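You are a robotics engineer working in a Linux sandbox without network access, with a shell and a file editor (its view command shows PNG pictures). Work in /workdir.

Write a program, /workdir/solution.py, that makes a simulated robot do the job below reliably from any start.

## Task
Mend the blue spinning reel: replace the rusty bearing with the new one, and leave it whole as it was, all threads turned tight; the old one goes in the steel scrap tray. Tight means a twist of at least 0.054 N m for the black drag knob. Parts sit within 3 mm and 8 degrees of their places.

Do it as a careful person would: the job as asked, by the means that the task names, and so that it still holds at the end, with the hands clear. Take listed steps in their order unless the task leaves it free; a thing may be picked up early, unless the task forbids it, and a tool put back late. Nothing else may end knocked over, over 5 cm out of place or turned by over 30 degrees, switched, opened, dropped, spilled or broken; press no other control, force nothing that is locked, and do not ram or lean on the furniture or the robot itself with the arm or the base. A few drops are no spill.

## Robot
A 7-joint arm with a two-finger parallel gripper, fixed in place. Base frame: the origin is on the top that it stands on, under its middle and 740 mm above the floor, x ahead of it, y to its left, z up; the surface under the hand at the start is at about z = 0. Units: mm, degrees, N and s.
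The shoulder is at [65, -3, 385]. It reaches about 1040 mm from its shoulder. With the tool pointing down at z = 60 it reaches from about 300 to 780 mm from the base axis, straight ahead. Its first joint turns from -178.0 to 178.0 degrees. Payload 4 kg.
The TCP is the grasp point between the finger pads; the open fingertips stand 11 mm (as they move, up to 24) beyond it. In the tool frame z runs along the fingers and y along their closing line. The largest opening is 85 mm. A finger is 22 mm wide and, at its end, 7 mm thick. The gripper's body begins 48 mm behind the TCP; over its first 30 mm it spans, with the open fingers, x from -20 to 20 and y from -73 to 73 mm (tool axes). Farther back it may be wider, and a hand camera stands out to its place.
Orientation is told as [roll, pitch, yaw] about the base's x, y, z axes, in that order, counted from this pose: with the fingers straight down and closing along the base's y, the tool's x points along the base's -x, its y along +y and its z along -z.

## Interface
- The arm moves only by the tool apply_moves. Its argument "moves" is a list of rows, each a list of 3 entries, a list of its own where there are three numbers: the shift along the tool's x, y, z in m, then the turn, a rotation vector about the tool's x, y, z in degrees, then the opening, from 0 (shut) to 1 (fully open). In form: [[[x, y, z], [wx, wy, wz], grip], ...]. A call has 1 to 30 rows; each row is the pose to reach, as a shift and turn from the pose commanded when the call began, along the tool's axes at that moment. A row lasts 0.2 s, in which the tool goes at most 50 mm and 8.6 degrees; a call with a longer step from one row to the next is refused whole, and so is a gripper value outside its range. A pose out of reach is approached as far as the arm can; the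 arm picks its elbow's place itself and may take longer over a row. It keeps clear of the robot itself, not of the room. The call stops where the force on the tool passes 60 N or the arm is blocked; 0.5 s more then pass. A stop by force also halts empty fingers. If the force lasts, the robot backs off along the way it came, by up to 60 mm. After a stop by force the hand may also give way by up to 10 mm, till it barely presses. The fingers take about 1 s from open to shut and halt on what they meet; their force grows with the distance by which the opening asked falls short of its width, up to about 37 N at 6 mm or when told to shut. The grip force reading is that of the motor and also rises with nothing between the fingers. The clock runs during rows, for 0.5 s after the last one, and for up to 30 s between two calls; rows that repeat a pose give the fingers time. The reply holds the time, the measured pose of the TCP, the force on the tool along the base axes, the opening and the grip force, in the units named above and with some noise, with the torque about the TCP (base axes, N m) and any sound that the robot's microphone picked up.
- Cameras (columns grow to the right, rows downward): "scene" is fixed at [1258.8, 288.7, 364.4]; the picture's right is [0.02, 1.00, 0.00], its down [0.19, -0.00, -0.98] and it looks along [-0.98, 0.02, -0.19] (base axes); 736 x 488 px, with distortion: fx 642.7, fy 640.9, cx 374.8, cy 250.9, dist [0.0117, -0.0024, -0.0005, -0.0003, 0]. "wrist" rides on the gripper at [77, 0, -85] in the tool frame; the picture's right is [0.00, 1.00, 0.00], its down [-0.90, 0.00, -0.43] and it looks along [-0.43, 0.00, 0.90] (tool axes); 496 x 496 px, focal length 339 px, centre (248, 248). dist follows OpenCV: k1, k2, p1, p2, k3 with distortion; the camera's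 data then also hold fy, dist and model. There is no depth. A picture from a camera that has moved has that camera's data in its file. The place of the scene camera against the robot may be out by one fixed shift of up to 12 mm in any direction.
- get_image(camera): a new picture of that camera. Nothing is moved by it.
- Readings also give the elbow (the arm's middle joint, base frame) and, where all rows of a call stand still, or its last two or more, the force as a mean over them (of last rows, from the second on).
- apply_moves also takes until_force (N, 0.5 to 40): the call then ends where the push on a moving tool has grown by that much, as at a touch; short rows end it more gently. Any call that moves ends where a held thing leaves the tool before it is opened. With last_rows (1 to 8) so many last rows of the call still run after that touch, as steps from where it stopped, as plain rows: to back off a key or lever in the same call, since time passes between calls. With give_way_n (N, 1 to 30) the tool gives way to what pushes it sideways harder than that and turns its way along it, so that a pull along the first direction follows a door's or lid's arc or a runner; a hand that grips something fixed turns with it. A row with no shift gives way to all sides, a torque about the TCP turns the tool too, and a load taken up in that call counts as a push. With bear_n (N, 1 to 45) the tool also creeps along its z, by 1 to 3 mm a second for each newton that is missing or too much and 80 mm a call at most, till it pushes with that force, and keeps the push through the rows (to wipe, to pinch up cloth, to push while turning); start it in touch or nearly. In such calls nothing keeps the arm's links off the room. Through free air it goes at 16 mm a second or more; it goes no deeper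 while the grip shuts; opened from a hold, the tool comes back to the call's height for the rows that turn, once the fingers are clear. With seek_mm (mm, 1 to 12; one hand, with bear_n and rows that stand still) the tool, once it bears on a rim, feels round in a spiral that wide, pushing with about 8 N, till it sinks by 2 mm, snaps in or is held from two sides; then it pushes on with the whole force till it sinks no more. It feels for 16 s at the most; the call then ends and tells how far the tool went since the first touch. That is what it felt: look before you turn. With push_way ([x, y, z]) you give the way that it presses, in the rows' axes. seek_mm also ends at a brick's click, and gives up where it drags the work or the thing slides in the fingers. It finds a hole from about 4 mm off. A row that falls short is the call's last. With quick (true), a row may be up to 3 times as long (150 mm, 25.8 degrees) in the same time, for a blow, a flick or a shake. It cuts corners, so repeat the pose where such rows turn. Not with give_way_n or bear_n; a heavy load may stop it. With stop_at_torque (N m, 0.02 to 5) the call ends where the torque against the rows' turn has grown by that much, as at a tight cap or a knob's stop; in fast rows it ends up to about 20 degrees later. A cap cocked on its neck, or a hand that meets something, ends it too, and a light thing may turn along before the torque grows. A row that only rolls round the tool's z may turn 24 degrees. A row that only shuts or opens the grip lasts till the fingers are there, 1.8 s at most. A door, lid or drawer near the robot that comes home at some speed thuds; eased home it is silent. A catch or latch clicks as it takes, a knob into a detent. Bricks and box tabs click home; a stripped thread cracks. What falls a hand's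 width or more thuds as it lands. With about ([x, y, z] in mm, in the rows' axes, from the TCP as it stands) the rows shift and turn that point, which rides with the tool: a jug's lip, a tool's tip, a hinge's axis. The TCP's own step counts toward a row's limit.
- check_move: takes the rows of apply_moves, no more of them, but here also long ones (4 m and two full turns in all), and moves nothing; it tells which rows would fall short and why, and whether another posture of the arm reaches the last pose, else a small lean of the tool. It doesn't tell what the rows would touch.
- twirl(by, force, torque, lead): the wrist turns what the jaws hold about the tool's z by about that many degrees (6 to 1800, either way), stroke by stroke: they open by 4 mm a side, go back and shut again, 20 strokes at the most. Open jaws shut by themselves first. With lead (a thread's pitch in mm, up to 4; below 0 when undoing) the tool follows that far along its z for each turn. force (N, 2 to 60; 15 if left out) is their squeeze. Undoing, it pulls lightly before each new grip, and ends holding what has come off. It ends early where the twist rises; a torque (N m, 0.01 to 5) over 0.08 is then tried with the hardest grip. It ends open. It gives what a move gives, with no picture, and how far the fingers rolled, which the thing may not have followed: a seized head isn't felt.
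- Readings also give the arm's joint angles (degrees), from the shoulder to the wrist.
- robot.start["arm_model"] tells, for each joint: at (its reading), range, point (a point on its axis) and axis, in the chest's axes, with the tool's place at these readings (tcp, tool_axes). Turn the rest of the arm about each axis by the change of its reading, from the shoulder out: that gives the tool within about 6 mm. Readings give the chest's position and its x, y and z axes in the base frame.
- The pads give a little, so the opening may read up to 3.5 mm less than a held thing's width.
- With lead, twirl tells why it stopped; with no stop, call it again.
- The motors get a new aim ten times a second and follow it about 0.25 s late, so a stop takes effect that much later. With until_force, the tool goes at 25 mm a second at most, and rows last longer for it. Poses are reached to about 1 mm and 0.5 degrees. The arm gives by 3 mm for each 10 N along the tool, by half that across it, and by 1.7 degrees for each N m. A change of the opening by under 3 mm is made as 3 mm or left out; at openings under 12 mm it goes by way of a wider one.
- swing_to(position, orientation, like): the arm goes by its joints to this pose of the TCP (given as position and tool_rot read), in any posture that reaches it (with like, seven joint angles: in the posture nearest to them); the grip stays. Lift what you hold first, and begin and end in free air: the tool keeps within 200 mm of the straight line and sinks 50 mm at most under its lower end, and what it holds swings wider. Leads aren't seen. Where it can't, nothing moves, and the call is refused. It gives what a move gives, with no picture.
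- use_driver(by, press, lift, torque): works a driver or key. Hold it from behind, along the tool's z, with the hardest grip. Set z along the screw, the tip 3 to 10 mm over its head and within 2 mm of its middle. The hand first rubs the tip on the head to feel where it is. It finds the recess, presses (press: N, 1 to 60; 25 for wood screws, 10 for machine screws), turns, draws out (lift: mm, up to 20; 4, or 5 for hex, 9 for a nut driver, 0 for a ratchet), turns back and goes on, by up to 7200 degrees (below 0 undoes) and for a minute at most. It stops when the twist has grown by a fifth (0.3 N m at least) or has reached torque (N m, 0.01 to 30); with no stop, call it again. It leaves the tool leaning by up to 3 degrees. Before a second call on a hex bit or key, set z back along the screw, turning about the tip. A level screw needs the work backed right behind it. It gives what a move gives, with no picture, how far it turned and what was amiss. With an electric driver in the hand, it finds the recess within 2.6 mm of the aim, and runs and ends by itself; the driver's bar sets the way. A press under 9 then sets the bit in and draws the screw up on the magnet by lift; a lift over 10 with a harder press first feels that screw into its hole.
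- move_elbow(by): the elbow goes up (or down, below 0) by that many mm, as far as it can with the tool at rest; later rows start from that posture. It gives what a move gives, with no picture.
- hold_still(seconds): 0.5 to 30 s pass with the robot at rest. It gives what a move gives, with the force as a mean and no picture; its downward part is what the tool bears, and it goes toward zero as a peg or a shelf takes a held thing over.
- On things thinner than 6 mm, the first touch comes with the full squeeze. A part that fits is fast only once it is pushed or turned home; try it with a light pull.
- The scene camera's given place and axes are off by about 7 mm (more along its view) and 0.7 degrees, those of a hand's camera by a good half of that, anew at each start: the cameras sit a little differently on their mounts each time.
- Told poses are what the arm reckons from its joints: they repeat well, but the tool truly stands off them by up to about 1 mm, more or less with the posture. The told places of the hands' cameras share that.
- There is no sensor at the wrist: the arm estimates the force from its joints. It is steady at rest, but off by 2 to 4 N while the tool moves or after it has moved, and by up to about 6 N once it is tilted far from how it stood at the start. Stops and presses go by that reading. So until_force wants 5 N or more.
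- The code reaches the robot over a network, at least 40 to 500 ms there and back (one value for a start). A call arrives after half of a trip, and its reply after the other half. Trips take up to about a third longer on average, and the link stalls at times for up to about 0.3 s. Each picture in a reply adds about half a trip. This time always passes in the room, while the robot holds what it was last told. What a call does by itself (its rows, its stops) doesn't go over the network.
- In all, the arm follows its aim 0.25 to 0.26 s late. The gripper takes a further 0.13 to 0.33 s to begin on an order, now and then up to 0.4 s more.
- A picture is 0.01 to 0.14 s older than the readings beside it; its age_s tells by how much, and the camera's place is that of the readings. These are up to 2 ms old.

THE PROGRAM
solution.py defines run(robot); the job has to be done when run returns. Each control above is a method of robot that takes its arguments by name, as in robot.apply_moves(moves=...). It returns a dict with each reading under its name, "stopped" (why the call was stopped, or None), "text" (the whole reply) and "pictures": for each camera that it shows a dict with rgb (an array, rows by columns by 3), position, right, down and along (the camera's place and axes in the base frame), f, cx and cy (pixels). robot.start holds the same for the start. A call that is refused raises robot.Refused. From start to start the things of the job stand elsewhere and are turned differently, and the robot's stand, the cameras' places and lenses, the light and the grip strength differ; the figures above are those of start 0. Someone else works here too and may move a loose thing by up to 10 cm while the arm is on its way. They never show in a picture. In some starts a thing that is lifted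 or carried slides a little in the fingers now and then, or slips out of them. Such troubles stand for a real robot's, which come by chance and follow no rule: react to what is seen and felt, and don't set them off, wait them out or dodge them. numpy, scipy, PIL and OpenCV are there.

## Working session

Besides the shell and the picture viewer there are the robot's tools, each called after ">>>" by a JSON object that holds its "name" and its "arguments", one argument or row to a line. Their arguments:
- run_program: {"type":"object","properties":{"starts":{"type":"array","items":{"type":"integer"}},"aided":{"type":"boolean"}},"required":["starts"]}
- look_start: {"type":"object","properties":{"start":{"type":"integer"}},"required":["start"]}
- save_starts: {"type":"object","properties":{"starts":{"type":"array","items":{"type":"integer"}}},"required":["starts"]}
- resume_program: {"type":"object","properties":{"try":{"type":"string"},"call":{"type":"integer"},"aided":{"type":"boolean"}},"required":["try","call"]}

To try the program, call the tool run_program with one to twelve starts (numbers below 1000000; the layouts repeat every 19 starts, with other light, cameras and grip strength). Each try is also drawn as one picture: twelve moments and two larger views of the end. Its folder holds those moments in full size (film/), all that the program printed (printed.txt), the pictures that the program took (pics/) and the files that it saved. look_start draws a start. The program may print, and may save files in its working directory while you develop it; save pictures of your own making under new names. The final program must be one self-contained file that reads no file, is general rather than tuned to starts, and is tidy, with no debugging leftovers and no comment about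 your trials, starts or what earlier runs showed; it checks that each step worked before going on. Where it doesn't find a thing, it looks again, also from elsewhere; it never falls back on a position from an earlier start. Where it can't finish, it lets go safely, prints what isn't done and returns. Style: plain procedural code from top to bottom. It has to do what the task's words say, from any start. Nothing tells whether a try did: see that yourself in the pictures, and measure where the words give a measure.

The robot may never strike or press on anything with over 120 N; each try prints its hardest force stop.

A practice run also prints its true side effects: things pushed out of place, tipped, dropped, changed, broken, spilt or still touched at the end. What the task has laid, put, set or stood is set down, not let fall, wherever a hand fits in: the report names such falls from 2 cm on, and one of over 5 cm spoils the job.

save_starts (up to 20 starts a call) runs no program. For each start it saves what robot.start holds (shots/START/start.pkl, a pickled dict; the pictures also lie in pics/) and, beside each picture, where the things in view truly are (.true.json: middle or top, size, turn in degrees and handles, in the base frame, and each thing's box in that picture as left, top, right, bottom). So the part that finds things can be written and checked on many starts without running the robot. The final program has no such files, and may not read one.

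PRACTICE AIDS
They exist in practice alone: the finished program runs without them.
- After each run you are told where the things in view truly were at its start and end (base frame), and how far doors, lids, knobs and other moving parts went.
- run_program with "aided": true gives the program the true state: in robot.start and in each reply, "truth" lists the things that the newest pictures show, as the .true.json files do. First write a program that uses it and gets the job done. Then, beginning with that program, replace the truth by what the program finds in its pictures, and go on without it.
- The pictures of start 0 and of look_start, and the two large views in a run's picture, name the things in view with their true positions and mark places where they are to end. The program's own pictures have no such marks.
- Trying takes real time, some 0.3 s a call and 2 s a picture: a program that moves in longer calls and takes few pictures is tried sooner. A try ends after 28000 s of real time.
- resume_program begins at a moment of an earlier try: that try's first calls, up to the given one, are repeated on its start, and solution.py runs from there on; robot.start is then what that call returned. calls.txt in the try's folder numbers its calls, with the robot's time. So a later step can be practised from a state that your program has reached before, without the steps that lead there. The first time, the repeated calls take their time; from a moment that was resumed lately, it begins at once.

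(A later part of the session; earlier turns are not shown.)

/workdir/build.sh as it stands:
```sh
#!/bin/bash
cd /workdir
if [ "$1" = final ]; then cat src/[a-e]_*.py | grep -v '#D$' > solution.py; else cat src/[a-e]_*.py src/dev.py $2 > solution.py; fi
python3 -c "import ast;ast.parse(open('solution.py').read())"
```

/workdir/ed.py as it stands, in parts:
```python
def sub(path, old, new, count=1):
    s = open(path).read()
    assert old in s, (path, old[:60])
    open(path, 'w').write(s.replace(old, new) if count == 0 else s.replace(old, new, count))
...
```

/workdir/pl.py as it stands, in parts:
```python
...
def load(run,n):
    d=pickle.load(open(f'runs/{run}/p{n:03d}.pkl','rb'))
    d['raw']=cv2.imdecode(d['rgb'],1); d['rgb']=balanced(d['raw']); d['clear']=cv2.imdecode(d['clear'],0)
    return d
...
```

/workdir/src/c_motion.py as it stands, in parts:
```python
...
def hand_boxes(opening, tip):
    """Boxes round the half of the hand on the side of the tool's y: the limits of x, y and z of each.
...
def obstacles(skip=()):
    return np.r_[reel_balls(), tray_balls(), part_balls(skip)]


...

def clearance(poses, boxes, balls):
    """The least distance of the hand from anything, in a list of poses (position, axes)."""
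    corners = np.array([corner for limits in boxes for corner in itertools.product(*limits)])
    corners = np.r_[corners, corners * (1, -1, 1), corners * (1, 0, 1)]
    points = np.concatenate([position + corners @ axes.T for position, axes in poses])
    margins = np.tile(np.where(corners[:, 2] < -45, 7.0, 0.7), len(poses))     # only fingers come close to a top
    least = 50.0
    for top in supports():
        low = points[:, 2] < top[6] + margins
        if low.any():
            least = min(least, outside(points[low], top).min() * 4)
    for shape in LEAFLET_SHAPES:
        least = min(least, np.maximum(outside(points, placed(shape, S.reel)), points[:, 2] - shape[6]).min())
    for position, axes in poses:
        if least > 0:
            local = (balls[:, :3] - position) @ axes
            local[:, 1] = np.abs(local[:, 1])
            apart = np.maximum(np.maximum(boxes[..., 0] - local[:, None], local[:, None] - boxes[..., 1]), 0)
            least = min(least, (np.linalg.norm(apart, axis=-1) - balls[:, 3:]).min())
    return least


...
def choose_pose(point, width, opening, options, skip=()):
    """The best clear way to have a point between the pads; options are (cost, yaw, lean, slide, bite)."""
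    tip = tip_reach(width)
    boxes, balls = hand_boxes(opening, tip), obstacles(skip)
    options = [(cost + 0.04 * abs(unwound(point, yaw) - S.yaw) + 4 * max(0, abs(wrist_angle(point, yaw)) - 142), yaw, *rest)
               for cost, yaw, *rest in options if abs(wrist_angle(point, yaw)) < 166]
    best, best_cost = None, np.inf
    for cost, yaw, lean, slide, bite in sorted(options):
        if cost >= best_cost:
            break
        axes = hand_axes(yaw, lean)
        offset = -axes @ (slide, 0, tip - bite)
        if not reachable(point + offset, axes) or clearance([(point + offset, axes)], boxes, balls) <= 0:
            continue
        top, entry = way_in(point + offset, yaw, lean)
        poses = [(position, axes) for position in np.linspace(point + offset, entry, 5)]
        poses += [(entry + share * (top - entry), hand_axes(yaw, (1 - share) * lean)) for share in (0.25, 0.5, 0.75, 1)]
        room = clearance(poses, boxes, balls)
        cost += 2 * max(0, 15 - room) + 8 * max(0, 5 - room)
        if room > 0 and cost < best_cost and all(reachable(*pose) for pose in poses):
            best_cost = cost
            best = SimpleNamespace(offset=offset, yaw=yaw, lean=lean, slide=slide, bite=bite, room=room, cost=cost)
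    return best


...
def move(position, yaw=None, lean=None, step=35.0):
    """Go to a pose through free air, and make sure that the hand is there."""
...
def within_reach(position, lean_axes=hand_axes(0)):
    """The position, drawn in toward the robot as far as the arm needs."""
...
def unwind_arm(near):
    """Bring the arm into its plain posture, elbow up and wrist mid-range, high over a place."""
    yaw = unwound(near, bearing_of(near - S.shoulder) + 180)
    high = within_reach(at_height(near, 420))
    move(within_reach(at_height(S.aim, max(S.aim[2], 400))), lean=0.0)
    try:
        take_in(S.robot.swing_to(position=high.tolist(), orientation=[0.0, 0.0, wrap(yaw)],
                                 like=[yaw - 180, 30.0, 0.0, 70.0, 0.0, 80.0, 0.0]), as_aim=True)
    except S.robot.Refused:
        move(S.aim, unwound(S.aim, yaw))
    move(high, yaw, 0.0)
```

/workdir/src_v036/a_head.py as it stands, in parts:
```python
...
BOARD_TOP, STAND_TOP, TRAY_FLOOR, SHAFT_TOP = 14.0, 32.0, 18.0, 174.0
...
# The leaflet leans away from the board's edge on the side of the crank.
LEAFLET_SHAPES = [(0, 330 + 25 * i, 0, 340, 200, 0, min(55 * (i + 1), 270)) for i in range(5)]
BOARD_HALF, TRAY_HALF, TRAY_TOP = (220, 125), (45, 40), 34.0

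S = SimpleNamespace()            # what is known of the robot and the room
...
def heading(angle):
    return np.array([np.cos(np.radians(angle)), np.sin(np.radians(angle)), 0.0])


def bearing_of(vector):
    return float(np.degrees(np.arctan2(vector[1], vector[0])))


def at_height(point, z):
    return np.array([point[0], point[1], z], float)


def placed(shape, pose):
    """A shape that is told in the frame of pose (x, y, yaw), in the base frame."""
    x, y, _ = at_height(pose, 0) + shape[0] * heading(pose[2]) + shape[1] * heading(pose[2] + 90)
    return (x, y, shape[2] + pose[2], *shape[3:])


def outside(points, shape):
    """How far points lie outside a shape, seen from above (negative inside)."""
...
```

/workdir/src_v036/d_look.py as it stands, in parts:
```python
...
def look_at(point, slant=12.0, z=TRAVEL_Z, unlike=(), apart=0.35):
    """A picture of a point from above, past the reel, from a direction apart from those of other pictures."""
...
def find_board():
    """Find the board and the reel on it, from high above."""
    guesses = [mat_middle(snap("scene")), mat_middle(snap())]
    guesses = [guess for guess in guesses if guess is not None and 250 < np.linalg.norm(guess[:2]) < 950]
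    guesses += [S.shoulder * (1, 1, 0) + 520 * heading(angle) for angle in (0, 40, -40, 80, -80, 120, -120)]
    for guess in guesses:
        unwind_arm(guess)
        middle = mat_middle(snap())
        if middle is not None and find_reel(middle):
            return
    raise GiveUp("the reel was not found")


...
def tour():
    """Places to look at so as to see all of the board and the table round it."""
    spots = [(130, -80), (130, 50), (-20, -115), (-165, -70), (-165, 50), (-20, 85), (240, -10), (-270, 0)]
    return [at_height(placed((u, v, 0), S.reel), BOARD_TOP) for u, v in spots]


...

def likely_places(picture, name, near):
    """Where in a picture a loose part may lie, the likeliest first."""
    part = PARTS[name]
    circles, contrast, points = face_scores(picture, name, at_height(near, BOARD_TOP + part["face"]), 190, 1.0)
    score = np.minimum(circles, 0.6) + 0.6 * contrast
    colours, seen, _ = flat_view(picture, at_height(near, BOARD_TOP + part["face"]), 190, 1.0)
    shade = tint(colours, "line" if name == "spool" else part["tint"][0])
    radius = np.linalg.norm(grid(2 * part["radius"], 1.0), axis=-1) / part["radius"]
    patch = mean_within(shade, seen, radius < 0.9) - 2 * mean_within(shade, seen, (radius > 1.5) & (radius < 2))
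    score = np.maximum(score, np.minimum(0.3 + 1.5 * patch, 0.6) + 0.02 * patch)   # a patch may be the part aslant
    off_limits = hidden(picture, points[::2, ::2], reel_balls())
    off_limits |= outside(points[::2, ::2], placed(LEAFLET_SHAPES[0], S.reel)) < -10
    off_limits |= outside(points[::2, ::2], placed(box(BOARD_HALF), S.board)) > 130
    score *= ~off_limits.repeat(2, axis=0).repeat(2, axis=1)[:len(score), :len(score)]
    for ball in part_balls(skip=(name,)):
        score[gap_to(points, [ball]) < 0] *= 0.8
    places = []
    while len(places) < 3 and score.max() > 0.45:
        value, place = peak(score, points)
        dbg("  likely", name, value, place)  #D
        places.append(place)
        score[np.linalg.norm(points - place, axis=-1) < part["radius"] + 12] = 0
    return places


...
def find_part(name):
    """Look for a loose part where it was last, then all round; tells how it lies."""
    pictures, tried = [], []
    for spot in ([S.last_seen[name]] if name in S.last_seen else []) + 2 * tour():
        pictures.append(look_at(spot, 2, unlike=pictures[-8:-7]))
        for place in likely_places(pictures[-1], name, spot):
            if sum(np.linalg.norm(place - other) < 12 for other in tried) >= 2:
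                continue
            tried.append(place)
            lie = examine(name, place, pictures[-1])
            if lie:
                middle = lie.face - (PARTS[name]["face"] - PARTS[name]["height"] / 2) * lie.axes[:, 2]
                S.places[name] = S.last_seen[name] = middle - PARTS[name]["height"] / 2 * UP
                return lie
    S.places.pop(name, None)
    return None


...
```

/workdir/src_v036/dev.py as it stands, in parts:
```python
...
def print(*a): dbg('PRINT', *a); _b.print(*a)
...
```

```bash
cd /workdir && cat ed.py && python3 - <<'EOF'
exec(open('ed.py').read())
sub(C, '''    high = within_reach(at_height(near, 420))
    move(within_reach(at_height(S.aim, max(S.aim[2], 400))), lean=0.0)
''', '''    high = within_reach(at_height(near, 420))
    way = at_height(high - S.aim, 0)                         # level at first: the elbow may be close to the robot's mast
    move(S.aim + way * 100 / max(100, np.linalg.norm(way)))
    move(within_reach(at_height(S.aim, max(S.aim[2], 400))), lean=0.0)
''')
sub(D, '''    guesses = [guess for guess in guesses if guess is not None and 250 < np.linalg.norm(guess[:2]) < 950]
    guesses += [S.shoulder * (1, 1, 0) + 520 * heading(angle) for angle in (0, 40, -40, 80, -80, 120, -120)]
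''', '''    guesses = [guess for guess in guesses
               if guess is not None and 250 < np.linalg.norm(guess[:2]) < 950 and abs(bearing_of(guess)) < 75]
    guesses += [S.shoulder * (1, 1, 0) + 520 * heading(angle) for angle in (0, 25, -25, 50, -50)]
''')
sub(C, '''def clearance(poses, boxes, balls):
    """The least distance of the hand from anything, in a list of poses (position, axes)."""
''', '''def past_leaflet(points):
    """How far points lie beyond the nearest line on which the leaflet's foot may stand."""
    return (points - at_height(S.reel, 0)) @ heading(S.reel[2] + 90) - LEAFLET_FOOT


def clearance(poses, boxes, balls, leaflet_back=0.0):
    """The least distance of the hand from anything, in a list of poses (position, axes)."""
''')
sub(C, '''    for shape in LEAFLET_SHAPES:
        least = min(least, np.maximum(outside(points, placed(shape, S.reel)), points[:, 2] - shape[6]).min())
''', '''    for shape in LEAFLET_SHAPES:
        beside = outside(points - leaflet_back * heading(S.reel[2] + 90), placed(shape, S.reel))
        least = min(least, np.maximum(beside, points[:, 2] - shape[6]).min())
''')
sub(C, '''    boxes, balls = hand_boxes(opening, tip), obstacles(skip)
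''', '''    boxes, balls = hand_boxes(opening, tip), obstacles(skip)
    back = max(0, past_leaflet(point) + 0.4 * width)         # the leaflet stands behind whatever lies on the table
''')
sub(C, "clearance([(point + offset, axes)], boxes, balls) <= 0", "clearance([(point + offset, axes)], boxes, balls, back) <= 0")
sub(C, "room = clearance(poses, boxes, balls)", "room = clearance(poses, boxes, balls, back)")
sub(A, '''LEAFLET_SHAPES = [(0, 330 + 25 * i, 0, 340, 200, 0, min(55 * (i + 1), 270)) for i in range(5)]
''', '''LEAFLET_FOOT = 130.0
LEAFLET_SHAPES = [(0, LEAFLET_FOOT + 200 + 25 * i, 0, 340, 200, 0, min(55 * (i + 1), 270)) for i in range(5)]
''')
sub(D, '''def likely_places(picture, name, near):
    """Where in a picture a loose part may lie, the likeliest first."""
''', '''def likely_places(picture, name, near, margin):
    """Where in a picture a loose part may lie, the likeliest first, up to a margin past where the leaflet may begin."""
''')
sub(D, "placed(LEAFLET_SHAPES[0], S.reel)) < -10", "placed(LEAFLET_SHAPES[0], S.reel)) < -margin")
sub(D, '''    """Look for a loose part where it was last, then all round; tells how it lies."""
    pictures, tried = [], []
    for spot in ([S.last_seen[name]] if name in S.last_seen else []) + 2 * tour():
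        pictures.append(look_at(spot, 2, unlike=pictures[-8:-7]))
        for place in likely_places(pictures[-1], name, spot):
''', '''    """Look for a loose part where it was last, then all round; tells how it lies.

    The leaflet's foot is searched last, since the leaflet shows drawings of the parts.
    """
    pictures, tried = [], []
    spots = ([S.last_seen[name]] if name in S.last_seen else []) + 2 * tour()
    searches = [(spot, 10 + max(0, past_leaflet(spot) + 10)) for spot in spots]
    searches += [(at_height(placed((u, LEAFLET_FOOT, 0), S.reel), BOARD_TOP), 55) for u in (-140, 0, 140)]
    for spot, margin in searches:
        pictures.append(look_at(spot, 2, unlike=pictures[-8:-7]))
        for place in likely_places(pictures[-1], name, spot, margin):
''')
EOF
./build.sh dev; cat pl.py; sed -n 300,400p src/e_task.py | sed -n 1,95p; grep -n "" runs/037_start125/calls.txt | awk '{t=$2+0; if (t>395 && t<450) printf "%s %s %s; ", $1,$2,$4}' | cut -c1-2500
```

```text
def sub(path, old, new, count=1):
    s = open(path).read()
    assert old in s, (path, old[:60])
    open(path, 'w').write(s.replace(old, new) if count == 0 else s.replace(old, new, count))
def cut(path, first, last, new):
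    s = open(path).read()
    i = s.index(first); j = s.index(last, i)
    open(path, 'w').write(s[:i] + new + s[j:])
A, B, C, D, E = 'src/a_head.py', 'src/b_vision.py', 'src/c_motion.py', 'src/d_look.py', 'src/e_task.py'
import pickle,glob,re
exec(''.join(open(f).read() for f in sorted(glob.glob('src/[a-e]_*.py'))))
np.set_printoptions(suppress=True, precision=2, linewidth=200)
def dbg(*a): pass
def keep(p): pass
def load(run,n):
    d=pickle.load(open(f'runs/{run}/p{n:03d}.pkl','rb'))
    d['raw']=cv2.imdecode(d['rgb'],1); d['rgb']=balanced(d['raw']); d['clear']=cv2.imdecode(d['clear'],0)
    return d
def tr(d,key):
    for t in d['truth'] or []:
        if key in t['name'] and 'centre' in t: return t
def state(d):
    S.reel=d['reel']; S.board=d['board']; S.tray=d['tray']; S.places=d['places']; S.blocked=[]
def show(ims,name,nc=6):
    h=max(i.shape[0] for i in ims);w=max(i.shape[1] for i in ims); nr=(len(ims)+nc-1)//nc
    M=np.zeros((nr*h,nc*w,3),np.uint8)
    for k,i in enumerate(ims): M[k//nc*h:k//nc*h+i.shape[0],k%nc*w:k%nc*w+i.shape[1]]=np.clip(i,0,255)
    cv2.imwrite(name,M[...,::-1])
import json
def loadp(run,n):
    f=f'runs/{run}/pics/{n:03d}_wrist'; j=json.load(open(f+'.json'))
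    raw=cv2.imread(f+'.png')[...,::-1].copy(); d={k:np.array(v,float) if isinstance(v,list) else v for k,v in j.items()}
    clear=np.ones(raw.shape[:2],np.uint8); clear[440:]=0
    return dict(d,raw=raw,rgb=balanced(raw),clear=clear,error=np.zeros(6))
            return
        regrip_fin(low)
    raise GiveUp("the drag knob does not come off")


def take_off(name):
    """Take the top part off the shaft, and hold it."""
    if name == "drag knob":
        unscrew_knob()
        return
    picture = find_shaft(working_yaw())
    if name == "spool":
        S.first_turns.setdefault(name, spool_spin(picture, top_face()))
    grip_top_part(working_yaw())
    if not lift_off_shaft():
        raise Setback(f"the {name} does not come off the shaft")


def bring_over_shaft(name, yaw):
    """Hold a part just over the tip of the shaft, with its bore in line; the spool is turned as it was at first."""
    for patience in (1.5, 2.5, 6.0):
        find_shaft(yaw)
        fetch(name)
        travel(at_height(S.reel, travel_height()), yaw)
        picture = snap()
        face = face_in_hand(picture)
        if face is not None:
            S.held.offset = S.axes.T @ at_height(face - S.position, 0)
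        if face is not None and np.linalg.norm(S.held.offset * (1, 0.5, 0)) < patience:
            turn = wrap(S.first_turns[name] - spool_spin(picture, face), 120) if name == "spool" else 0.0
            yaw = S.yaw + turn * (abs(wrist_angle(S.aim, S.yaw + turn)) < 145)
            position = at_height(S.reel - hand_axes(yaw) @ S.held.offset, SHAFT_TOP + S.held.drop + 7)
            move(at_height(position, S.aim[2]), yaw)
            move(position, step=15)
            return
        S.held.square = False
        put_down()
    raise Setback(f"the {name} does not sit square in the fingers")


def put_on(name):
    """Slide a loose part down the shaft to its seat, and let go of it."""
    bring_over_shaft(name, working_yaw())
    S.stack.append(name)
    seated = PARTS[name]["seat"] + S.held.drop
    feel(16, 5.5, 1.5)
    for _ in range(3):
        if S.position[2] < SHAFT_TOP + S.held.drop - 5:
            feel(S.position[2] - seated - 3, 6.0)
            feel(min(9, S.position[2] - seated + 5), 5.5, 1.5)
        if S.position[2] < seated + 2.5:
            break
        if not send([(S.aim, S.aim_axes)] * 3, bear_n=8, seek_mm=5):
            take_in(S.reply, as_aim=True)
            S.aim[2] -= 0.3 * S.reply["contact_force"][2]
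            glide(at_height(S.aim, S.position[2]))
    dbg("seated", name, S.position[2] - seated)  #D
    if not seated - 4 < S.position[2] < seated + 8 and lift_off_shaft():
        raise Setback(f"the {name} does not come to rest on its seat")
    let_go()
    withdraw()


def is_tight(slack):
    """Turn on by single degrees: a knob that is home answers with a twist well over the slack reading."""
    for _ in range(3):
        twist = take_in(S.robot.hold_still(seconds=0.5))["torque"][2] - max(slack, 0.0)
        dbg("twist", S.yaw, twist, slack, S.reply["width"], S.rise)  #D
        if twist > TIGHT_TWIST:
            print(f"The drag knob is tight: {twist:.2f} N m.")
            return True
        glide(S.aim, S.yaw - 1.5, turn=0.75)
    return False


def start_knob():
    """Set the knob on the shaft, so that its fin will end as it was, and turn it till its thread has caught."""
    low, _ = turn_strokes()
    fin = S.first_turns["drag knob"] + 360 * THREAD_LENGTH / THREAD_PITCH
    bring_over_shaft("drag knob", low + 50 + (fin - low - 50) % 180)
    if feel(13, 5.5, 1.0) == 0:
        raise Setback("the drag knob did not meet the shaft")
    dbg("knob touch", S.position[2] - S.held.drop)  #D
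    S.stack.append("drag knob")
    S.rise = THREAD_LENGTH
    turn_knob(max(low - 50, S.yaw - 200), 7.5, press=1.5)
    if knob_is_free() and lift_off_shaft():
        raise Setback("the thread of the drag knob did not catch")


def tighten_knob():
    if not S.held:
        grip_fin()
    low, high = turn_strokes()
    slack = S.reply["torque"][2]
207:207 396.5 apply_moves; 208:208 396.9 get_image; 209:209 398.1 apply_moves; 210:210 399.3 apply_moves; 211:211 400.4 apply_moves; 212:212 403.4 apply_moves; 213:213 405.7 apply_moves; 214:214 407.6 apply_moves; 215:215 409.4 apply_moves; 216:216 411.0 apply_moves; 217:217 412.0 apply_moves; 218:218 412.3 get_image; 219:219 413.9 apply_moves; 220:220 415.0 apply_moves; 221:221 416.1 apply_moves; 222:222 416.5 get_image; 223:223 418.5 apply_moves; 224:224 418.8 get_image; 225:225 421.3 apply_moves; 226:226 421.6 get_image; 227:227 423.6 apply_moves; 228:228 423.9 get_image; 229:229 426.8 apply_moves; 230:230 428.5 apply_moves; 231:231 430.3 apply_moves; 232:232 430.6 get_image; 233:233 433.6 apply_moves; 234:234 433.9 get_image; 235:235 435.9 apply_moves; 236:236 438.0 apply_moves; 237:237 439.7 apply_moves; 238:238 442.1 apply_moves; 239:239 443.8 apply_moves; 240:240 445.7 apply_moves; 241:241 446.0 get_image; 242:242 447.6 apply_moves; 243:243 447.9 get_image; 
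```

>>> {"name": "save_starts", "arguments": {
  "starts": [134,146,149,151,143,133,153,165,168,170,172,184,187,189,191,203,206,208,210,225]
}}

```text
shots/134: start.pkl, pics/000_scene.true.json, pics/000_wrist.true.json
shots/146: start.pkl, pics/000_scene.true.json, pics/000_wrist.true.json
shots/149: start.pkl, pics/000_scene.true.json, pics/000_wrist.true.json
shots/151: start.pkl, pics/000_scene.true.json, pics/000_wrist.true.json
shots/143: start.pkl, pics/000_scene.true.json, pics/000_wrist.true.json
shots/133: start.pkl, pics/000_scene.true.json, pics/000_wrist.true.json
shots/153: start.pkl, pics/000_scene.true.json, pics/000_wrist.true.json
shots/165: start.pkl, pics/000_scene.true.json, pics/000_wrist.true.json
shots/168: start.pkl, pics/000_scene.true.json, pics/000_wrist.true.json
shots/170: start.pkl, pics/000_scene.true.json, pics/000_wrist.true.json
shots/172: start.pkl, pics/000_scene.true.json, pics/000_wrist.true.json
shots/184: start.pkl, pics/000_scene.true.json, pics/000_wrist.true.json
shots/187: start.pkl, pics/000_scene.true.json, pics/000_wrist.true.json
shots/189: start.pkl, pics/000_scene.true.json, pics/000_wrist.true.json
shots/191: start.pkl, pics/000_scene.true.json, pics/000_wrist.true.json
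shots/203: start.pkl, pics/000_scene.true.json, pics/000_wrist.true.json
shots/206: start.pkl, pics/000_scene.true.json, pics/000_wrist.true.json
shots/208: start.pkl, pics/000_scene.true.json, pics/000_wrist.true.json
shots/210: start.pkl, pics/000_scene.true.json, pics/000_wrist.true.json
shots/225: start.pkl, pics/000_scene.true.json, pics/000_wrist.true.json
```

```bash
cd /workdir && python3 - <<'EOF'
import pickle, glob, numpy as np
for d in sorted(glob.glob('shots/*/start.pkl'), key=lambda s:int(s.split('/')[1])):
    s=pickle.load(open(d,'rb')); n=int(d.split('/')[1])
    if n>18: print(n, n%19, s['position'], s['joint angles'], s['elbow'])
EOF
```

```text
133 0 [424.3, 141.4, 360.4] [-15.2, 20.5, -48.9, 98.0, 16.4, 69.0, 142.2] [196.1, -45.0, 781.1]
134 1 [444.0, -20.7, 417.6] [-132.6, -43.6, -76.7, 90.9, -42.9, 98.5, -126.9] [252.0, 223.8, 685.2]
143 10 [262.0, 377.7, 433.7] [59.0, 16.3, -3.7, 82.1, 1.0, 81.6, 117.3] [125.1, 98.1, 788.9]
146 13 [129.2, 442.2, 405.3] [77.9, 19.6, -4.4, 82.7, 1.6, 77.7, 97.6] [95.0, 137.0, 781.1]
149 16 [443.7, 117.0, 394.3] [-25.9, 24.7, -62.3, 91.4, 22.2, 77.5, 141.0] [209.9, -82.9, 769.0]
151 18 [471.0, 77.8, 416.7] [-29.2, 25.7, -60.8, 85.3, 22.4, 82.1, 147.7] [210.0, -94.0, 766.0]
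153 1 [452.9, 77.8, 413.2] [-32.8, 24.5, -64.8, 88.8, 22.4, 80.9, 146.4] [197.9, -98.9, 770.2]
165 13 [272.0, 370.5, 433.1] [58.4, 16.1, -2.3, 82.4, 0.7, 81.5, 119.3] [126.0, 96.1, 789.1]
168 16 [487.0, 241.8, 372.0] [13.6, 28.7, -25.8, 77.8, 12.4, 76.2, 140.4] [255.9, 41.1, 755.0]
170 18 [521.7, 72.0, 356.9] [-22.0, 32.5, -51.0, 84.1, 25.6, 75.5, 149.0] [263.0, -90.0, 741.9]
172 1 [481.2, 88.5, 402.8] [-27.8, 29.5, -63.7, 85.0, 26.5, 81.9, 143.2] [235.1, -102.0, 754.1]
184 13 [451.7, -6.1, 366.7] [54.3, 39.0, 94.2, 99.8, -39.1, 85.0, -134.8] [226.9, 212.1, 708.1]
187 16 [543.1, -18.5, 380.7] [24.2, 28.5, 43.3, 80.1, -19.5, 79.0, -160.7] [250.0, 77.2, 752.0]
189 18 [355.1, 287.8, 338.9] [37.1, 18.3, -9.4, 97.7, 3.3, 64.2, 132.7] [168.1, 75.3, 785.0]
191 1 [441.3, 77.0, 409.4] [-34.5, 22.9, -65.2, 91.4, 21.0, 79.3, 147.0] [185.0, -97.0, 774.8]
203 13 [272.8, 370.7, 373.0] [57.3, 18.1, -3.8, 91.0, 1.4, 70.9, 118.6] [135.0, 107.0, 785.1]
206 16 [484.7, 244.2, 342.3] [12.0, 30.6, -28.9, 81.4, 14.9, 71.9, 137.8] [268.1, 38.0, 748.0]
208 18 [419.4, 171.7, 413.6] [-9.2, 18.2, -47.0, 89.5, 13.6, 78.1, 140.9] [184.0, -28.2, 786.1]
210 1 [330.2, 401.9, 364.5] [52.4, 26.1, -5.7, 80.5, 2.8, 73.7, 121.7] [177.2, 143.1, 763.2]
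225 16 [87.1, 451.9, 356.8] [82.2, 22.2, -6.1, 88.1, 2.5, 69.7, 91.3] [87.1, 156.0, 775.2]
1004 16 [70.2, 447.4, 348.7] [85.3, 21.9, -4.7, 90.1, 1.9, 68.1, 89.7] [78.3, 155.9, 774.9]
```

```bash
cd /workdir && ./build.sh dev && diff <(cat src_v036/[a-e]_*.py) <(cat src/[a-e]_*.py) | head -90; ls runs | tail -4
```

```text
53c53,54
< LEAFLET_SHAPES = [(0, 330 + 25 * i, 0, 340, 200, 0, min(55 * (i + 1), 270)) for i in range(5)]
---
> LEAFLET_FOOT = 130.0
> LEAFLET_SHAPES = [(0, LEAFLET_FOOT + 200 + 25 * i, 0, 340, 200, 0, min(55 * (i + 1), 270)) for i in range(5)]
454c455,460
< def clearance(poses, boxes, balls):
---
> def past_leaflet(points):
>     """How far points lie beyond the nearest line on which the leaflet's foot may stand."""
>     return (points - at_height(S.reel, 0)) @ heading(S.reel[2] + 90) - LEAFLET_FOOT
> 
> 
> def clearance(poses, boxes, balls, leaflet_back=0.0):
466c472,473
<         least = min(least, np.maximum(outside(points, placed(shape, S.reel)), points[:, 2] - shape[6]).min())
---
>         beside = outside(points - leaflet_back * heading(S.reel[2] + 90), placed(shape, S.reel))
>         least = min(least, np.maximum(beside, points[:, 2] - shape[6]).min())
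501a509
>     back = max(0, past_leaflet(point) + 0.4 * width)         # the leaflet stands behind whatever lies on the table
510c518
<         if not reachable(point + offset, axes) or clearance([(point + offset, axes)], boxes, balls) <= 0:
---
>         if not reachable(point + offset, axes) or clearance([(point + offset, axes)], boxes, balls, back) <= 0:
515c523
<         room = clearance(poses, boxes, balls)
---
>         room = clearance(poses, boxes, balls, back)
653a662,663
>     way = at_height(high - S.aim, 0)                         # level at first: the elbow may be close to the robot's mast
>     move(S.aim + way * 100 / max(100, np.linalg.norm(way)))
720,721c730,732
<     guesses = [guess for guess in guesses if guess is not None and 250 < np.linalg.norm(guess[:2]) < 950]
<     guesses += [S.shoulder * (1, 1, 0) + 520 * heading(angle) for angle in (0, 40, -40, 80, -80, 120, -120)]
---
>     guesses = [guess for guess in guesses
>                if guess is not None and 250 < np.linalg.norm(guess[:2]) < 950 and abs(bearing_of(guess)) < 75]
>     guesses += [S.shoulder * (1, 1, 0) + 520 * heading(angle) for angle in (0, 25, -25, 50, -50)]
799,800c810,811
< def likely_places(picture, name, near):
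<     """Where in a picture a loose part may lie, the likeliest first."""
---
> def likely_places(picture, name, near, margin):
>     """Where in a picture a loose part may lie, the likeliest first, up to a margin past where the leaflet may begin."""
810c821
<     off_limits |= outside(points[::2, ::2], placed(LEAFLET_SHAPES[0], S.reel)) < -10
---
>     off_limits |= outside(points[::2, ::2], placed(LEAFLET_SHAPES[0], S.reel)) < -margin
940c951,954
<     """Look for a loose part where it was last, then all round; tells how it lies."""
---
>     """Look for a loose part where it was last, then all round; tells how it lies.
> 
>     The leaflet's foot is searched last, since the leaflet shows drawings of the parts.
>     """
942c956,959
<     for spot in ([S.last_seen[name]] if name in S.last_seen else []) + 2 * tour():
---
>     spots = ([S.last_seen[name]] if name in S.last_seen else []) + 2 * tour()
>     searches = [(spot, 10 + max(0, past_leaflet(spot) + 10)) for spot in spots]
>     searches += [(at_height(placed((u, LEAFLET_FOOT, 0), S.reel), BOARD_TOP), 55) for u in (-140, 0, 140)]
>     for spot, margin in searches:
944c961
<         for place in likely_places(pictures[-1], name, spot):
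---
>         for place in likely_places(pictures[-1], name, spot, margin):
038_start1004
040_start1004
041_start1004
042_start1004
```

>>> {"name": "run_program", "arguments": {
  "starts": [125,1004,225,146,134,184,189,206,210,133,143,170]
}}

```text
start 125: the program ran to its end; ended at 649 s after 336 calls; force stops 0; side effects: none; picture: runs/044_start125/film.png
truly, at the start (base frame, mm): new bearing middle [772.0, 112.0, 18.0], turned 79.0 degrees; spool with green line middle [619.0, 103.0, 148.0], turned 45.0 degrees; black drag knob middle [619.0, 103.0, 177.0], turned 45.0 degrees; scrap top [701.0, 203.0, 18.0], turned -9.0 degrees; spinning reel leaflet middle [441.0, 296.0, 133.0], turned 42.0 degrees; blue spinning reel middle [580.0, 93.0, 94.0], turned 45.0 degrees
truly, at the end (base frame, mm): spool with green line middle [619.0, 102.0, 148.0], turned 45.0 degrees; black drag knob middle [619.0, 103.0, 177.0], turned 47.0 degrees; rusty bearing middle [700.0, 203.0, 22.0], turned 166.0 degrees; scrap top [701.0, 203.0, 18.0], turned -9.0 degrees; blue spinning reel middle [581.0, 93.0, 94.0], turned 45.0 degrees; reel service board middle [622.0, 85.0, 7.0], turned 45.0 degrees; spinning reel leaflet middle [441.0, 296.0, 133.0], turned 42.0 degrees; steel scrap tray middle [701.0, 203.0, 24.0], turned -9.0 degrees
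the drag knob slipped out of the fingers; trying again
The drag knob is tight: 0.31 N m.
The reel is mended.

start 1004: the program ran to its end; ended at 654 s after 350 calls; force stops 0; side effects: none; picture: runs/044_start1004/film.png
truly, at the start (base frame, mm): new bearing middle [384.0, 361.0, 18.0], turned -19.0 degrees; spool with green line middle [490.0, 365.0, 148.0], turned 180.0 degrees; black drag knob middle [490.0, 365.0, 177.0], turned 180.0 degrees; scrap top [283.0, 478.0, 18.0], turned -27.0 degrees; steel scrap tray middle [283.0, 478.0, 24.0], turned -27.0 degrees
truly, at the end (base frame, mm): spool with green line middle [490.0, 365.0, 148.0], turned -180.0 degrees; black drag knob middle [489.0, 364.0, 177.0], turned 1.0 degrees; rusty bearing middle [287.0, 482.0, 22.0], turned 150.0 degrees; scrap top [283.0, 478.0, 18.0], turned -27.0 degrees; blue spinning reel middle [523.0, 344.0, 94.0], turned -180.0 degrees; reel service board middle [499.0, 380.0, 7.0], turned 180.0 degrees; steel scrap tray middle [283.0, 478.0, 24.0], turned -27.0 degrees; spinning reel leaflet middle [517.0, 89.0, 133.0], turned 178.0 degrees
The drag knob is tight: 0.40 N m.
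The reel is mended.

start 225: the program ran to its end; ended at 638 s after 342 calls; force stops 0; side effects: none; picture: runs/044_start225/film.png
truly, at the start (base frame, mm): new bearing middle [384.0, 361.0, 18.0], turned -19.0 degrees; spool with green line middle [490.0, 365.0, 148.0], turned 180.0 degrees; black drag knob middle [490.0, 365.0, 177.0], turned 180.0 degrees; scrap top [283.0, 478.0, 18.0], turned -27.0 degrees; steel scrap tray middle [283.0, 478.0, 24.0], turned -27.0 degrees
truly, at the end (base frame, mm): spool with green line middle [490.0, 364.0, 148.0], turned 180.0 degrees; black drag knob middle [490.0, 364.0, 177.0], turned 1.0 degrees; rusty bearing middle [289.0, 485.0, 22.0], turned 150.0 degrees; scrap top [283.0, 477.0, 18.0], turned -27.0 degrees; blue spinning reel middle [524.0, 344.0, 94.0], turned -180.0 degrees; reel service board middle [500.0, 379.0, 7.0], turned -180.0 degrees; steel scrap tray middle [283.0, 477.0, 24.0], turned -27.0 degrees; spinning reel leaflet middle [517.0, 89.0, 133.0], turned 178.0 degrees
The drag knob is tight: 0.35 N m.
The reel is mended.

start 146: the program ran to its end; ended at 722 s after 370 calls; force stops 0; side effects: none; picture: runs/044_start146/film.png
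truly, at the start (base frame, mm): new bearing middle [370.0, 514.0, 11.0], turned 155.0 degrees; spool with green line middle [490.0, 365.0, 148.0], turned 180.0 degrees; black drag knob middle [490.0, 365.0, 177.0], turned 180.0 degrees; scrap top [361.0, 384.0, 18.0], turned 5.0 degrees
truly, at the end (base frame, mm): spool with green line middle [492.0, 365.0, 148.0], turned -180.0 degrees; black drag knob middle [491.0, 365.0, 177.0], turned 1.0 degrees; rusty bearing middle [364.0, 383.0, 22.0], turned -150.0 degrees; scrap top [362.0, 384.0, 18.0], turned 5.0 degrees; blue spinning reel middle [525.0, 345.0, 94.0], turned 180.0 degrees; steel scrap tray middle [362.0, 384.0, 24.0], turned 5.0 degrees; reel service board middle [501.0, 380.0, 7.0], turned -180.0 degrees; spinning reel leaflet middle [544.0, 104.0, 133.0], turned -179.0 degrees
The drag knob is tight: 0.40 N m.
The reel is mended.

start 134: the program ran to its end; ended at 592 s after 321 calls; force stops 0; side effects: none; picture: runs/044_start134/film.png
truly, at the start (base frame, mm): new bearing middle [407.0, 503.0, 18.0], turned -129.0 degrees; spool with green line middle [490.0, 365.0, 148.0], turned 180.0 degrees; black drag knob middle [490.0, 365.0, 177.0], turned 180.0 degrees; scrap top [283.0, 433.0, 18.0], turned -73.0 degrees; spinning reel leaflet middle [428.0, 97.0, 133.0], turned -177.0 degrees
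truly, at the end (base frame, mm): spool with green line middle [491.0, 365.0, 148.0], turned -180.0 degrees; black drag knob middle [491.0, 366.0, 177.0], turned 2.0 degrees; rusty bearing middle [293.0, 435.0, 22.0], turned 105.0 degrees; scrap top [284.0, 433.0, 18.0], turned -73.0 degrees; blue spinning reel middle [524.0, 345.0, 94.0], turned 180.0 degrees; reel service board middle [501.0, 380.0, 7.0], turned 180.0 degrees; steel scrap tray middle [284.0, 433.0, 24.0], turned -73.0 degrees; spinning reel leaflet middle [428.0, 97.0, 133.0], turned -177.0 degrees
The drag knob is tight: 0.62 N m.
The reel is mended.

start 184: the program ran to its end; ended at 704 s after 415 calls; force stops 0; side effects: none; picture: runs/044_start184/film.png
truly, at the start (base frame, mm): new bearing middle [370.0, 514.0, 11.0], turned 155.0 degrees; spool with green line middle [490.0, 365.0, 148.0], turned 180.0 degrees; black drag knob middle [490.0, 365.0, 177.0], turned 180.0 degrees; scrap top [361.0, 384.0, 18.0], turned 5.0 degrees; spinning reel leaflet middle [544.0, 104.0, 133.0], turned -179.0 degrees
truly, at the end (base frame, mm): spool with green line middle [491.0, 365.0, 148.0], turned 180.0 degrees; black drag knob middle [491.0, 365.0, 177.0], turned 1.0 degrees; rusty bearing middle [362.0, 381.0, 22.0], turned -150.0 degrees; scrap top [362.0, 384.0, 18.0], turned 5.0 degrees; blue spinning reel middle [525.0, 345.0, 94.0], turned 180.0 degrees; steel scrap tray middle [362.0, 384.0, 24.0], turned 5.0 degrees; reel service board middle [501.0, 380.0, 7.0], turned -180.0 degrees; spinning reel leaflet middle [544.0, 104.0, 133.0], turned -179.0 degrees
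the click gear slipped out of the fingers; trying again
The drag knob is tight: 0.38 N m.
The reel is mended.

start 189: the program ran to its end; ended at 423 s after 261 calls; force stops 0; side effects: none; picture: runs/044_start189/film.png
truly, at the start (base frame, mm): new bearing middle [364.0, 534.0, 4.0], turned -161.0 degrees; spool with green line middle [490.0, 365.0, 148.0], turned 180.0 degrees; black drag knob middle [490.0, 365.0, 177.0], turned 180.0 degrees; scrap top [448.0, 506.0, 18.0], turned -168.0 degrees; blue spinning reel middle [524.0, 345.0, 94.0], turned 180.0 degrees; reel service board middle [500.0, 380.0, 7.0], turned 180.0 degrees; spinning reel leaflet middle [581.0, 84.0, 133.0], turned 173.0 degrees; steel scrap tray middle [448.0, 508.0, 24.0], turned -168.0 degrees
truly, at the end (base frame, mm): new bearing middle [360.0, 512.0, 10.0], turned 168.0 degrees; brass click gear middle [621.0, 447.0, 18.0], turned -180.0 degrees; spool with green line middle [370.0, 398.0, 38.0], turned -150.0 degrees; black drag knob middle [551.0, 456.0, 22.0], turned -95.0 degrees; rusty bearing middle [450.0, 511.0, 21.0], turned -166.0 degrees; scrap top [448.0, 507.0, 18.0], turned -168.0 degrees; blue spinning reel middle [524.0, 345.0, 94.0], turned 180.0 degrees; reel service board middle [500.0, 380.0, 7.0], turned -180.0 degrees; spinning reel leaflet middle [581.0, 84.0, 133.0], turned 173.0 degrees; steel scrap tray middle [448.0, 509.0, 23.0], turned -168.0 degrees
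the new bearing slipped out of the fingers; trying again
Could not fit the new bearing: the new bearing was not found.
Not done: fit the new bearing; fit the click gear; fit the spool; screw the drag knob tight.

start 206: the program ran to its end; ended at 578 s after 344 calls; force stops 0; side effects: none; picture: runs/044_start206/film.png
truly, at the start (base frame, mm): new bearing middle [384.0, 361.0, 18.0], turned -19.0 degrees; spool with green line middle [490.0, 365.0, 148.0], turned 180.0 degrees; black drag knob middle [490.0, 365.0, 177.0], turned 180.0 degrees; scrap top [283.0, 478.0, 18.0], turned -27.0 degrees; spinning reel leaflet middle [517.0, 89.0, 133.0], turned 178.0 degrees; blue spinning reel middle [524.0, 345.0, 94.0], turned 180.0 degrees; reel service board middle [500.0, 380.0, 7.0], turned 180.0 degrees; steel scrap tray middle [283.0, 478.0, 24.0], turned -27.0 degrees
truly, at the end (base frame, mm): spool with green line middle [490.0, 367.0, 148.0], turned -180.0 degrees; black drag knob middle [490.0, 366.0, 177.0], turned 0.0 degrees; rusty bearing middle [286.0, 487.0, 22.0], turned 150.0 degrees; scrap top [283.0, 479.0, 18.0], turned -27.0 degrees; blue spinning reel middle [523.0, 346.0, 94.0], turned -180.0 degrees; reel service board middle [500.0, 380.0, 7.0], turned 180.0 degrees; steel scrap tray middle [283.0, 479.0, 24.0], turned -27.0 degrees; spinning reel leaflet middle [517.0, 89.0, 133.0], turned 178.0 degrees
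the fingers closed to 0.0 mm and missed the new bearing; trying again
The drag knob is tight: 0.61 N m.
The reel is mended.

start 210: the program ran to its end; ended at 562 s after 319 calls; force stops 0; side effects: none; picture: runs/044_start210/film.png
truly, at the start (base frame, mm): new bearing middle [407.0, 503.0, 18.0], turned -129.0 degrees; spool with green line middle [490.0, 365.0, 148.0], turned 180.0 degrees; black drag knob middle [490.0, 365.0, 177.0], turned 180.0 degrees; scrap top [283.0, 433.0, 18.0], turned -73.0 degrees; steel scrap tray middle [283.0, 433.0, 24.0], turned -73.0 degrees; blue spinning reel middle [524.0, 345.0, 94.0], turned 180.0 degrees; reel service board middle [500.0, 380.0, 7.0], turned 180.0 degrees; spinning reel leaflet middle [428.0, 97.0, 133.0], turned -177.0 degrees
truly, at the end (base frame, mm): spool with green line middle [490.0, 364.0, 148.0], turned 179.0 degrees; black drag knob middle [490.0, 364.0, 177.0], turned 2.0 degrees; rusty bearing middle [293.0, 434.0, 22.0], turned 105.0 degrees; scrap top [283.0, 432.0, 18.0], turned -73.0 degrees; blue spinning reel middle [524.0, 344.0, 94.0], turned -180.0 degrees; reel service board middle [500.0, 379.0, 7.0], turned 180.0 degrees; steel scrap tray middle [283.0, 432.0, 24.0], turned -73.0 degrees; spinning reel leaflet middle [428.0, 97.0, 133.0], turned -177.0 degrees
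The drag knob is tight: 0.65 N m.
The reel is mended.

start 133: the program ran to its end; ended at 719 s after 377 calls; force stops 0; side effects: none; picture: runs/044_start133/film.png
truly, at the start (base frame, mm): new bearing middle [489.0, 397.0, 18.0], turned 172.0 degrees; spool with green line middle [407.0, 315.0, 148.0], turned 45.0 degrees; black drag knob middle [407.0, 315.0, 177.0], turned 45.0 degrees; scrap top [573.0, 435.0, 18.0], turned -73.0 degrees; blue spinning reel middle [368.0, 305.0, 94.0], turned 45.0 degrees; reel service board middle [410.0, 297.0, 7.0], turned 45.0 degrees
truly, at the end (base frame, mm): spool with green line middle [407.0, 316.0, 148.0], turned 45.0 degrees; black drag knob middle [407.0, 316.0, 177.0], turned 46.0 degrees; rusty bearing middle [573.0, 438.0, 22.0], turned 105.0 degrees; scrap top [574.0, 436.0, 18.0], turned -73.0 degrees; blue spinning reel middle [369.0, 306.0, 94.0], turned 45.0 degrees; reel service board middle [410.0, 298.0, 7.0], turned 45.0 degrees; spinning reel leaflet middle [137.0, 423.0, 133.0], turned 40.0 degrees; steel scrap tray middle [574.0, 436.0, 24.0], turned -73.0 degrees
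the click gear slipped out of the fingers; trying again
the drag knob slipped out of the fingers; trying again
The drag knob is tight: 0.33 N m.
The reel is mended.

start 143: the program ran to its end; ended at 560 s after 327 calls; force stops 0; side effects: none; picture: runs/044_start143/film.png
truly, at the start (base frame, mm): new bearing middle [303.0, 473.0, 18.0], turned -126.0 degrees; spool with green line middle [490.0, 365.0, 148.0], turned 180.0 degrees; black drag knob middle [490.0, 365.0, 177.0], turned 180.0 degrees; scrap top [355.0, 342.0, 18.0], turned 163.0 degrees; steel scrap tray middle [355.0, 342.0, 24.0], turned 163.0 degrees
truly, at the end (base frame, mm): spool with green line middle [490.0, 365.0, 148.0], turned 180.0 degrees; black drag knob middle [489.0, 365.0, 177.0], turned 0.0 degrees; rusty bearing middle [354.0, 339.0, 22.0], turned 149.0 degrees; scrap top [355.0, 342.0, 18.0], turned 163.0 degrees; blue spinning reel middle [523.0, 345.0, 94.0], turned -180.0 degrees; steel scrap tray middle [355.0, 342.0, 24.0], turned 163.0 degrees; reel service board middle [500.0, 380.0, 7.0], turned 180.0 degrees; spinning reel leaflet middle [488.0, 109.0, 133.0], turned -173.0 degrees
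The drag knob is tight: 0.32 N m.
The reel is mended.

start 170: the program ran to its end; ended at 657 s after 356 calls; force stops 0; side effects: none; picture: runs/044_start170/film.png
truly, at the start (base frame, mm): new bearing middle [364.0, 534.0, 4.0], turned -161.0 degrees; spool with green line middle [490.0, 365.0, 148.0], turned 180.0 degrees; black drag knob middle [490.0, 365.0, 177.0], turned 180.0 degrees; scrap top [448.0, 506.0, 18.0], turned -168.0 degrees; spinning reel leaflet middle [581.0, 84.0, 133.0], turned 173.0 degrees; blue spinning reel middle [524.0, 345.0, 94.0], turned 180.0 degrees
truly, at the end (base frame, mm): spool with green line middle [489.0, 363.0, 148.0], turned 179.0 degrees; black drag knob middle [490.0, 364.0, 177.0], turned 1.0 degrees; rusty bearing middle [447.0, 536.0, 14.0], turned 179.0 degrees; scrap top [448.0, 508.0, 17.0], turned -169.0 degrees; blue spinning reel middle [523.0, 344.0, 94.0], turned -180.0 degrees; reel service board middle [500.0, 379.0, 7.0], turned 180.0 degrees; steel scrap tray middle [448.0, 510.0, 23.0], turned -169.0 degrees; spinning reel leaflet middle [581.0, 84.0, 133.0], turned 173.0 degrees
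the new bearing is no longer where it was; trying again
The drag knob is tight: 0.52 N m.
The reel is mended.
```

```bash
cd /workdir && cp final_v036.py solution.py; grep -c "leant\|blocked\|hardest press" runs/044*/log.txt; grep -n "fit the new bearing" runs/044_start189/log.txt; awk '/===== fit the new bearing/{p=1} p' runs/044_start189/log.txt | grep -v "^   \. \|>>" | cut -c1-170 | head -90
```

```text
runs/044_start1004/log.txt:0
runs/044_start125/log.txt:0
runs/044_start133/log.txt:0
runs/044_start134/log.txt:0
runs/044_start143/log.txt:0
runs/044_start146/log.txt:0
runs/044_start170/log.txt:0
runs/044_start184/log.txt:0
runs/044_start189/log.txt:0
runs/044_start206/log.txt:0
runs/044_start210/log.txt:0
runs/044_start225/log.txt:0
202:===== fit the new bearing
348:PRINT Could not fit the new bearing: the new bearing was not found.
350:PRINT Not done: fit the new bearing; fit the click gear; fit the spool; screw the drag knob tight.
===== fit the new bearing
PIC 26 
  is_part collar [490.82 365.29 128.  ] [0. 0. 1.] [0.64] [0.66]
PIC 27 
  likely new bearing 1.00 [364.27 534.5   23.  ]
  likely new bearing 0.48 [448.89 511.41  23.  ]
PIC 28 
  flat new bearing 1.29 [364.04 533.93   7.  ]
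  is_part new bearing [364.07 534.32   9.  ] [0. 0. 1.] [0.88 0.88] [0.82 0.84]
grasp new bearing offset=[ 0.   0.  21.4] yaw=180.00 lean=0.00 slide=0.00 bite=3.00 room=6.16 cost=21.25 hold=4.50 width=19.70 opening=32.00 square=True
PIC 29 
  again [ 0.94 -0.32  0.  ]
  is_part new bearing [365.01 534.01   9.  ] [0. 0. 1.] [0.76 0.77] [0.93 0.61]
PIC 30 
  again [-0.09 -0.22  0.  ]
  is_part new bearing [364.92 533.79   9.  ] [0. 0. 1.] [0.79 0.75] [0.95 0.92]
PRINT the new bearing slipped out of the fingers; trying again
PIC 31 
PIC 32 
height on shaft new bearing [ 1.74  2.45 -3.  ] 0.25 1.09
PIC 33 
  is_part collar [490.79 365.64 128.  ] [0. 0. 1.] [0.64] [0.65]
PIC 34 
  likely new bearing 0.48 [449.2 512.   23. ]
PIC 35 
  flat new bearing 0.75 [449.29 513.    25.  ]
  is_part new bearing [449.09 513.51  27.  ] [0. 0. 1.] [0.71 0.74] [0. 0.]
PIC 36 
PIC 37 
  slanted new bearing 0.78 [449.23 513.22  25.28] 24 92
  flat again 0.74
PIC 38 
  likely new bearing 0.48 [449.71 512.39  23.  ]
PIC 39 
  flat new bearing 0.75 [449.96 512.11  23.  ]
  is_part new bearing [448.7  512.39  27.  ] [0. 0. 1.] [0.7  0.78] [0. 0.]
PIC 40 
PIC 41 
  slanted new bearing 0.81 [449.63 512.25  23.97] 16 90
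  flat again 0.75
PIC 42 
PIC 43 
  likely new bearing 0.48 [450.12 510.77  23.  ]
PIC 44 
PIC 45 
PIC 46 
PIC 47 
PIC 48 
PIC 49 
  likely new bearing 0.48 [449.71 512.39  23.  ]
PIC 50 
PIC 51 
  likely new bearing 0.48 [449.3  511.77  23.  ]
PIC 52 
  likely new bearing 0.52 [553.53 363.18  23.  ]
PIC 53 
  flat new bearing 0.09 [558.03 367.    41.  ]
  is_part new bearing [558.29 367.16  41.  ] [0. 0. 1.] [0.09 0.01] [0.16 0.  ]
PIC 54 
PIC 55 
  slanted new bearing 0.15 [561.92 369.63  51.51] 10 302
  flat again 0.12
PIC 56 
PIC 57 
PIC 58 
PIC 59 
PIC 60 
  likely new bearing 0.60 [439.   185.71  23.  ]
PIC 61 
  flat new bearing 0.16 [443.64 187.28  27.  ]
  is_part new bearing [434.61 182.85   9.  ] [0. 0. 1.] [0.04 0.07] [0.08 0.04]
PIC 62 
PIC 63 
  slanted new bearing 0.23 [443.06 186.72  26.96] 60 50
  flat again 0.19
PIC 64 
  likely new bearing 0.60 [442.02 182.16  23.  ]
PIC 65 
  flat new bearing 0.13 [442.79 187.24  27.  ]
  is_part new bearing [437.43 185.34   9.  ] [0. 0. 1.] [0.06 0.02] [ 0.13 -0.01]
PIC 66 
PIC 67 
  slanted new bearing 0.23 [441.83 185.72  25.17] 74 46
  flat again 0.13
PIC 68 
PRINT Could not fit the new bearing: the new bearing was not found.
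PRINT Not done: fit the new bearing; fit the click gear; fit the spool; screw the drag knob tight.
CPU 28.81 wall 627.02
```

```bash
cd /workdir && python3 - <<'EOF'
import cv2, numpy as np
a=cv2.imread('runs/044_start189/film.png')[600:]; b=cv2.imread('runs/044_start170/film.png')[600:]
cv2.imwrite('m.png',np.vstack([a,b]))
EOF
```

```text
(no output)
```

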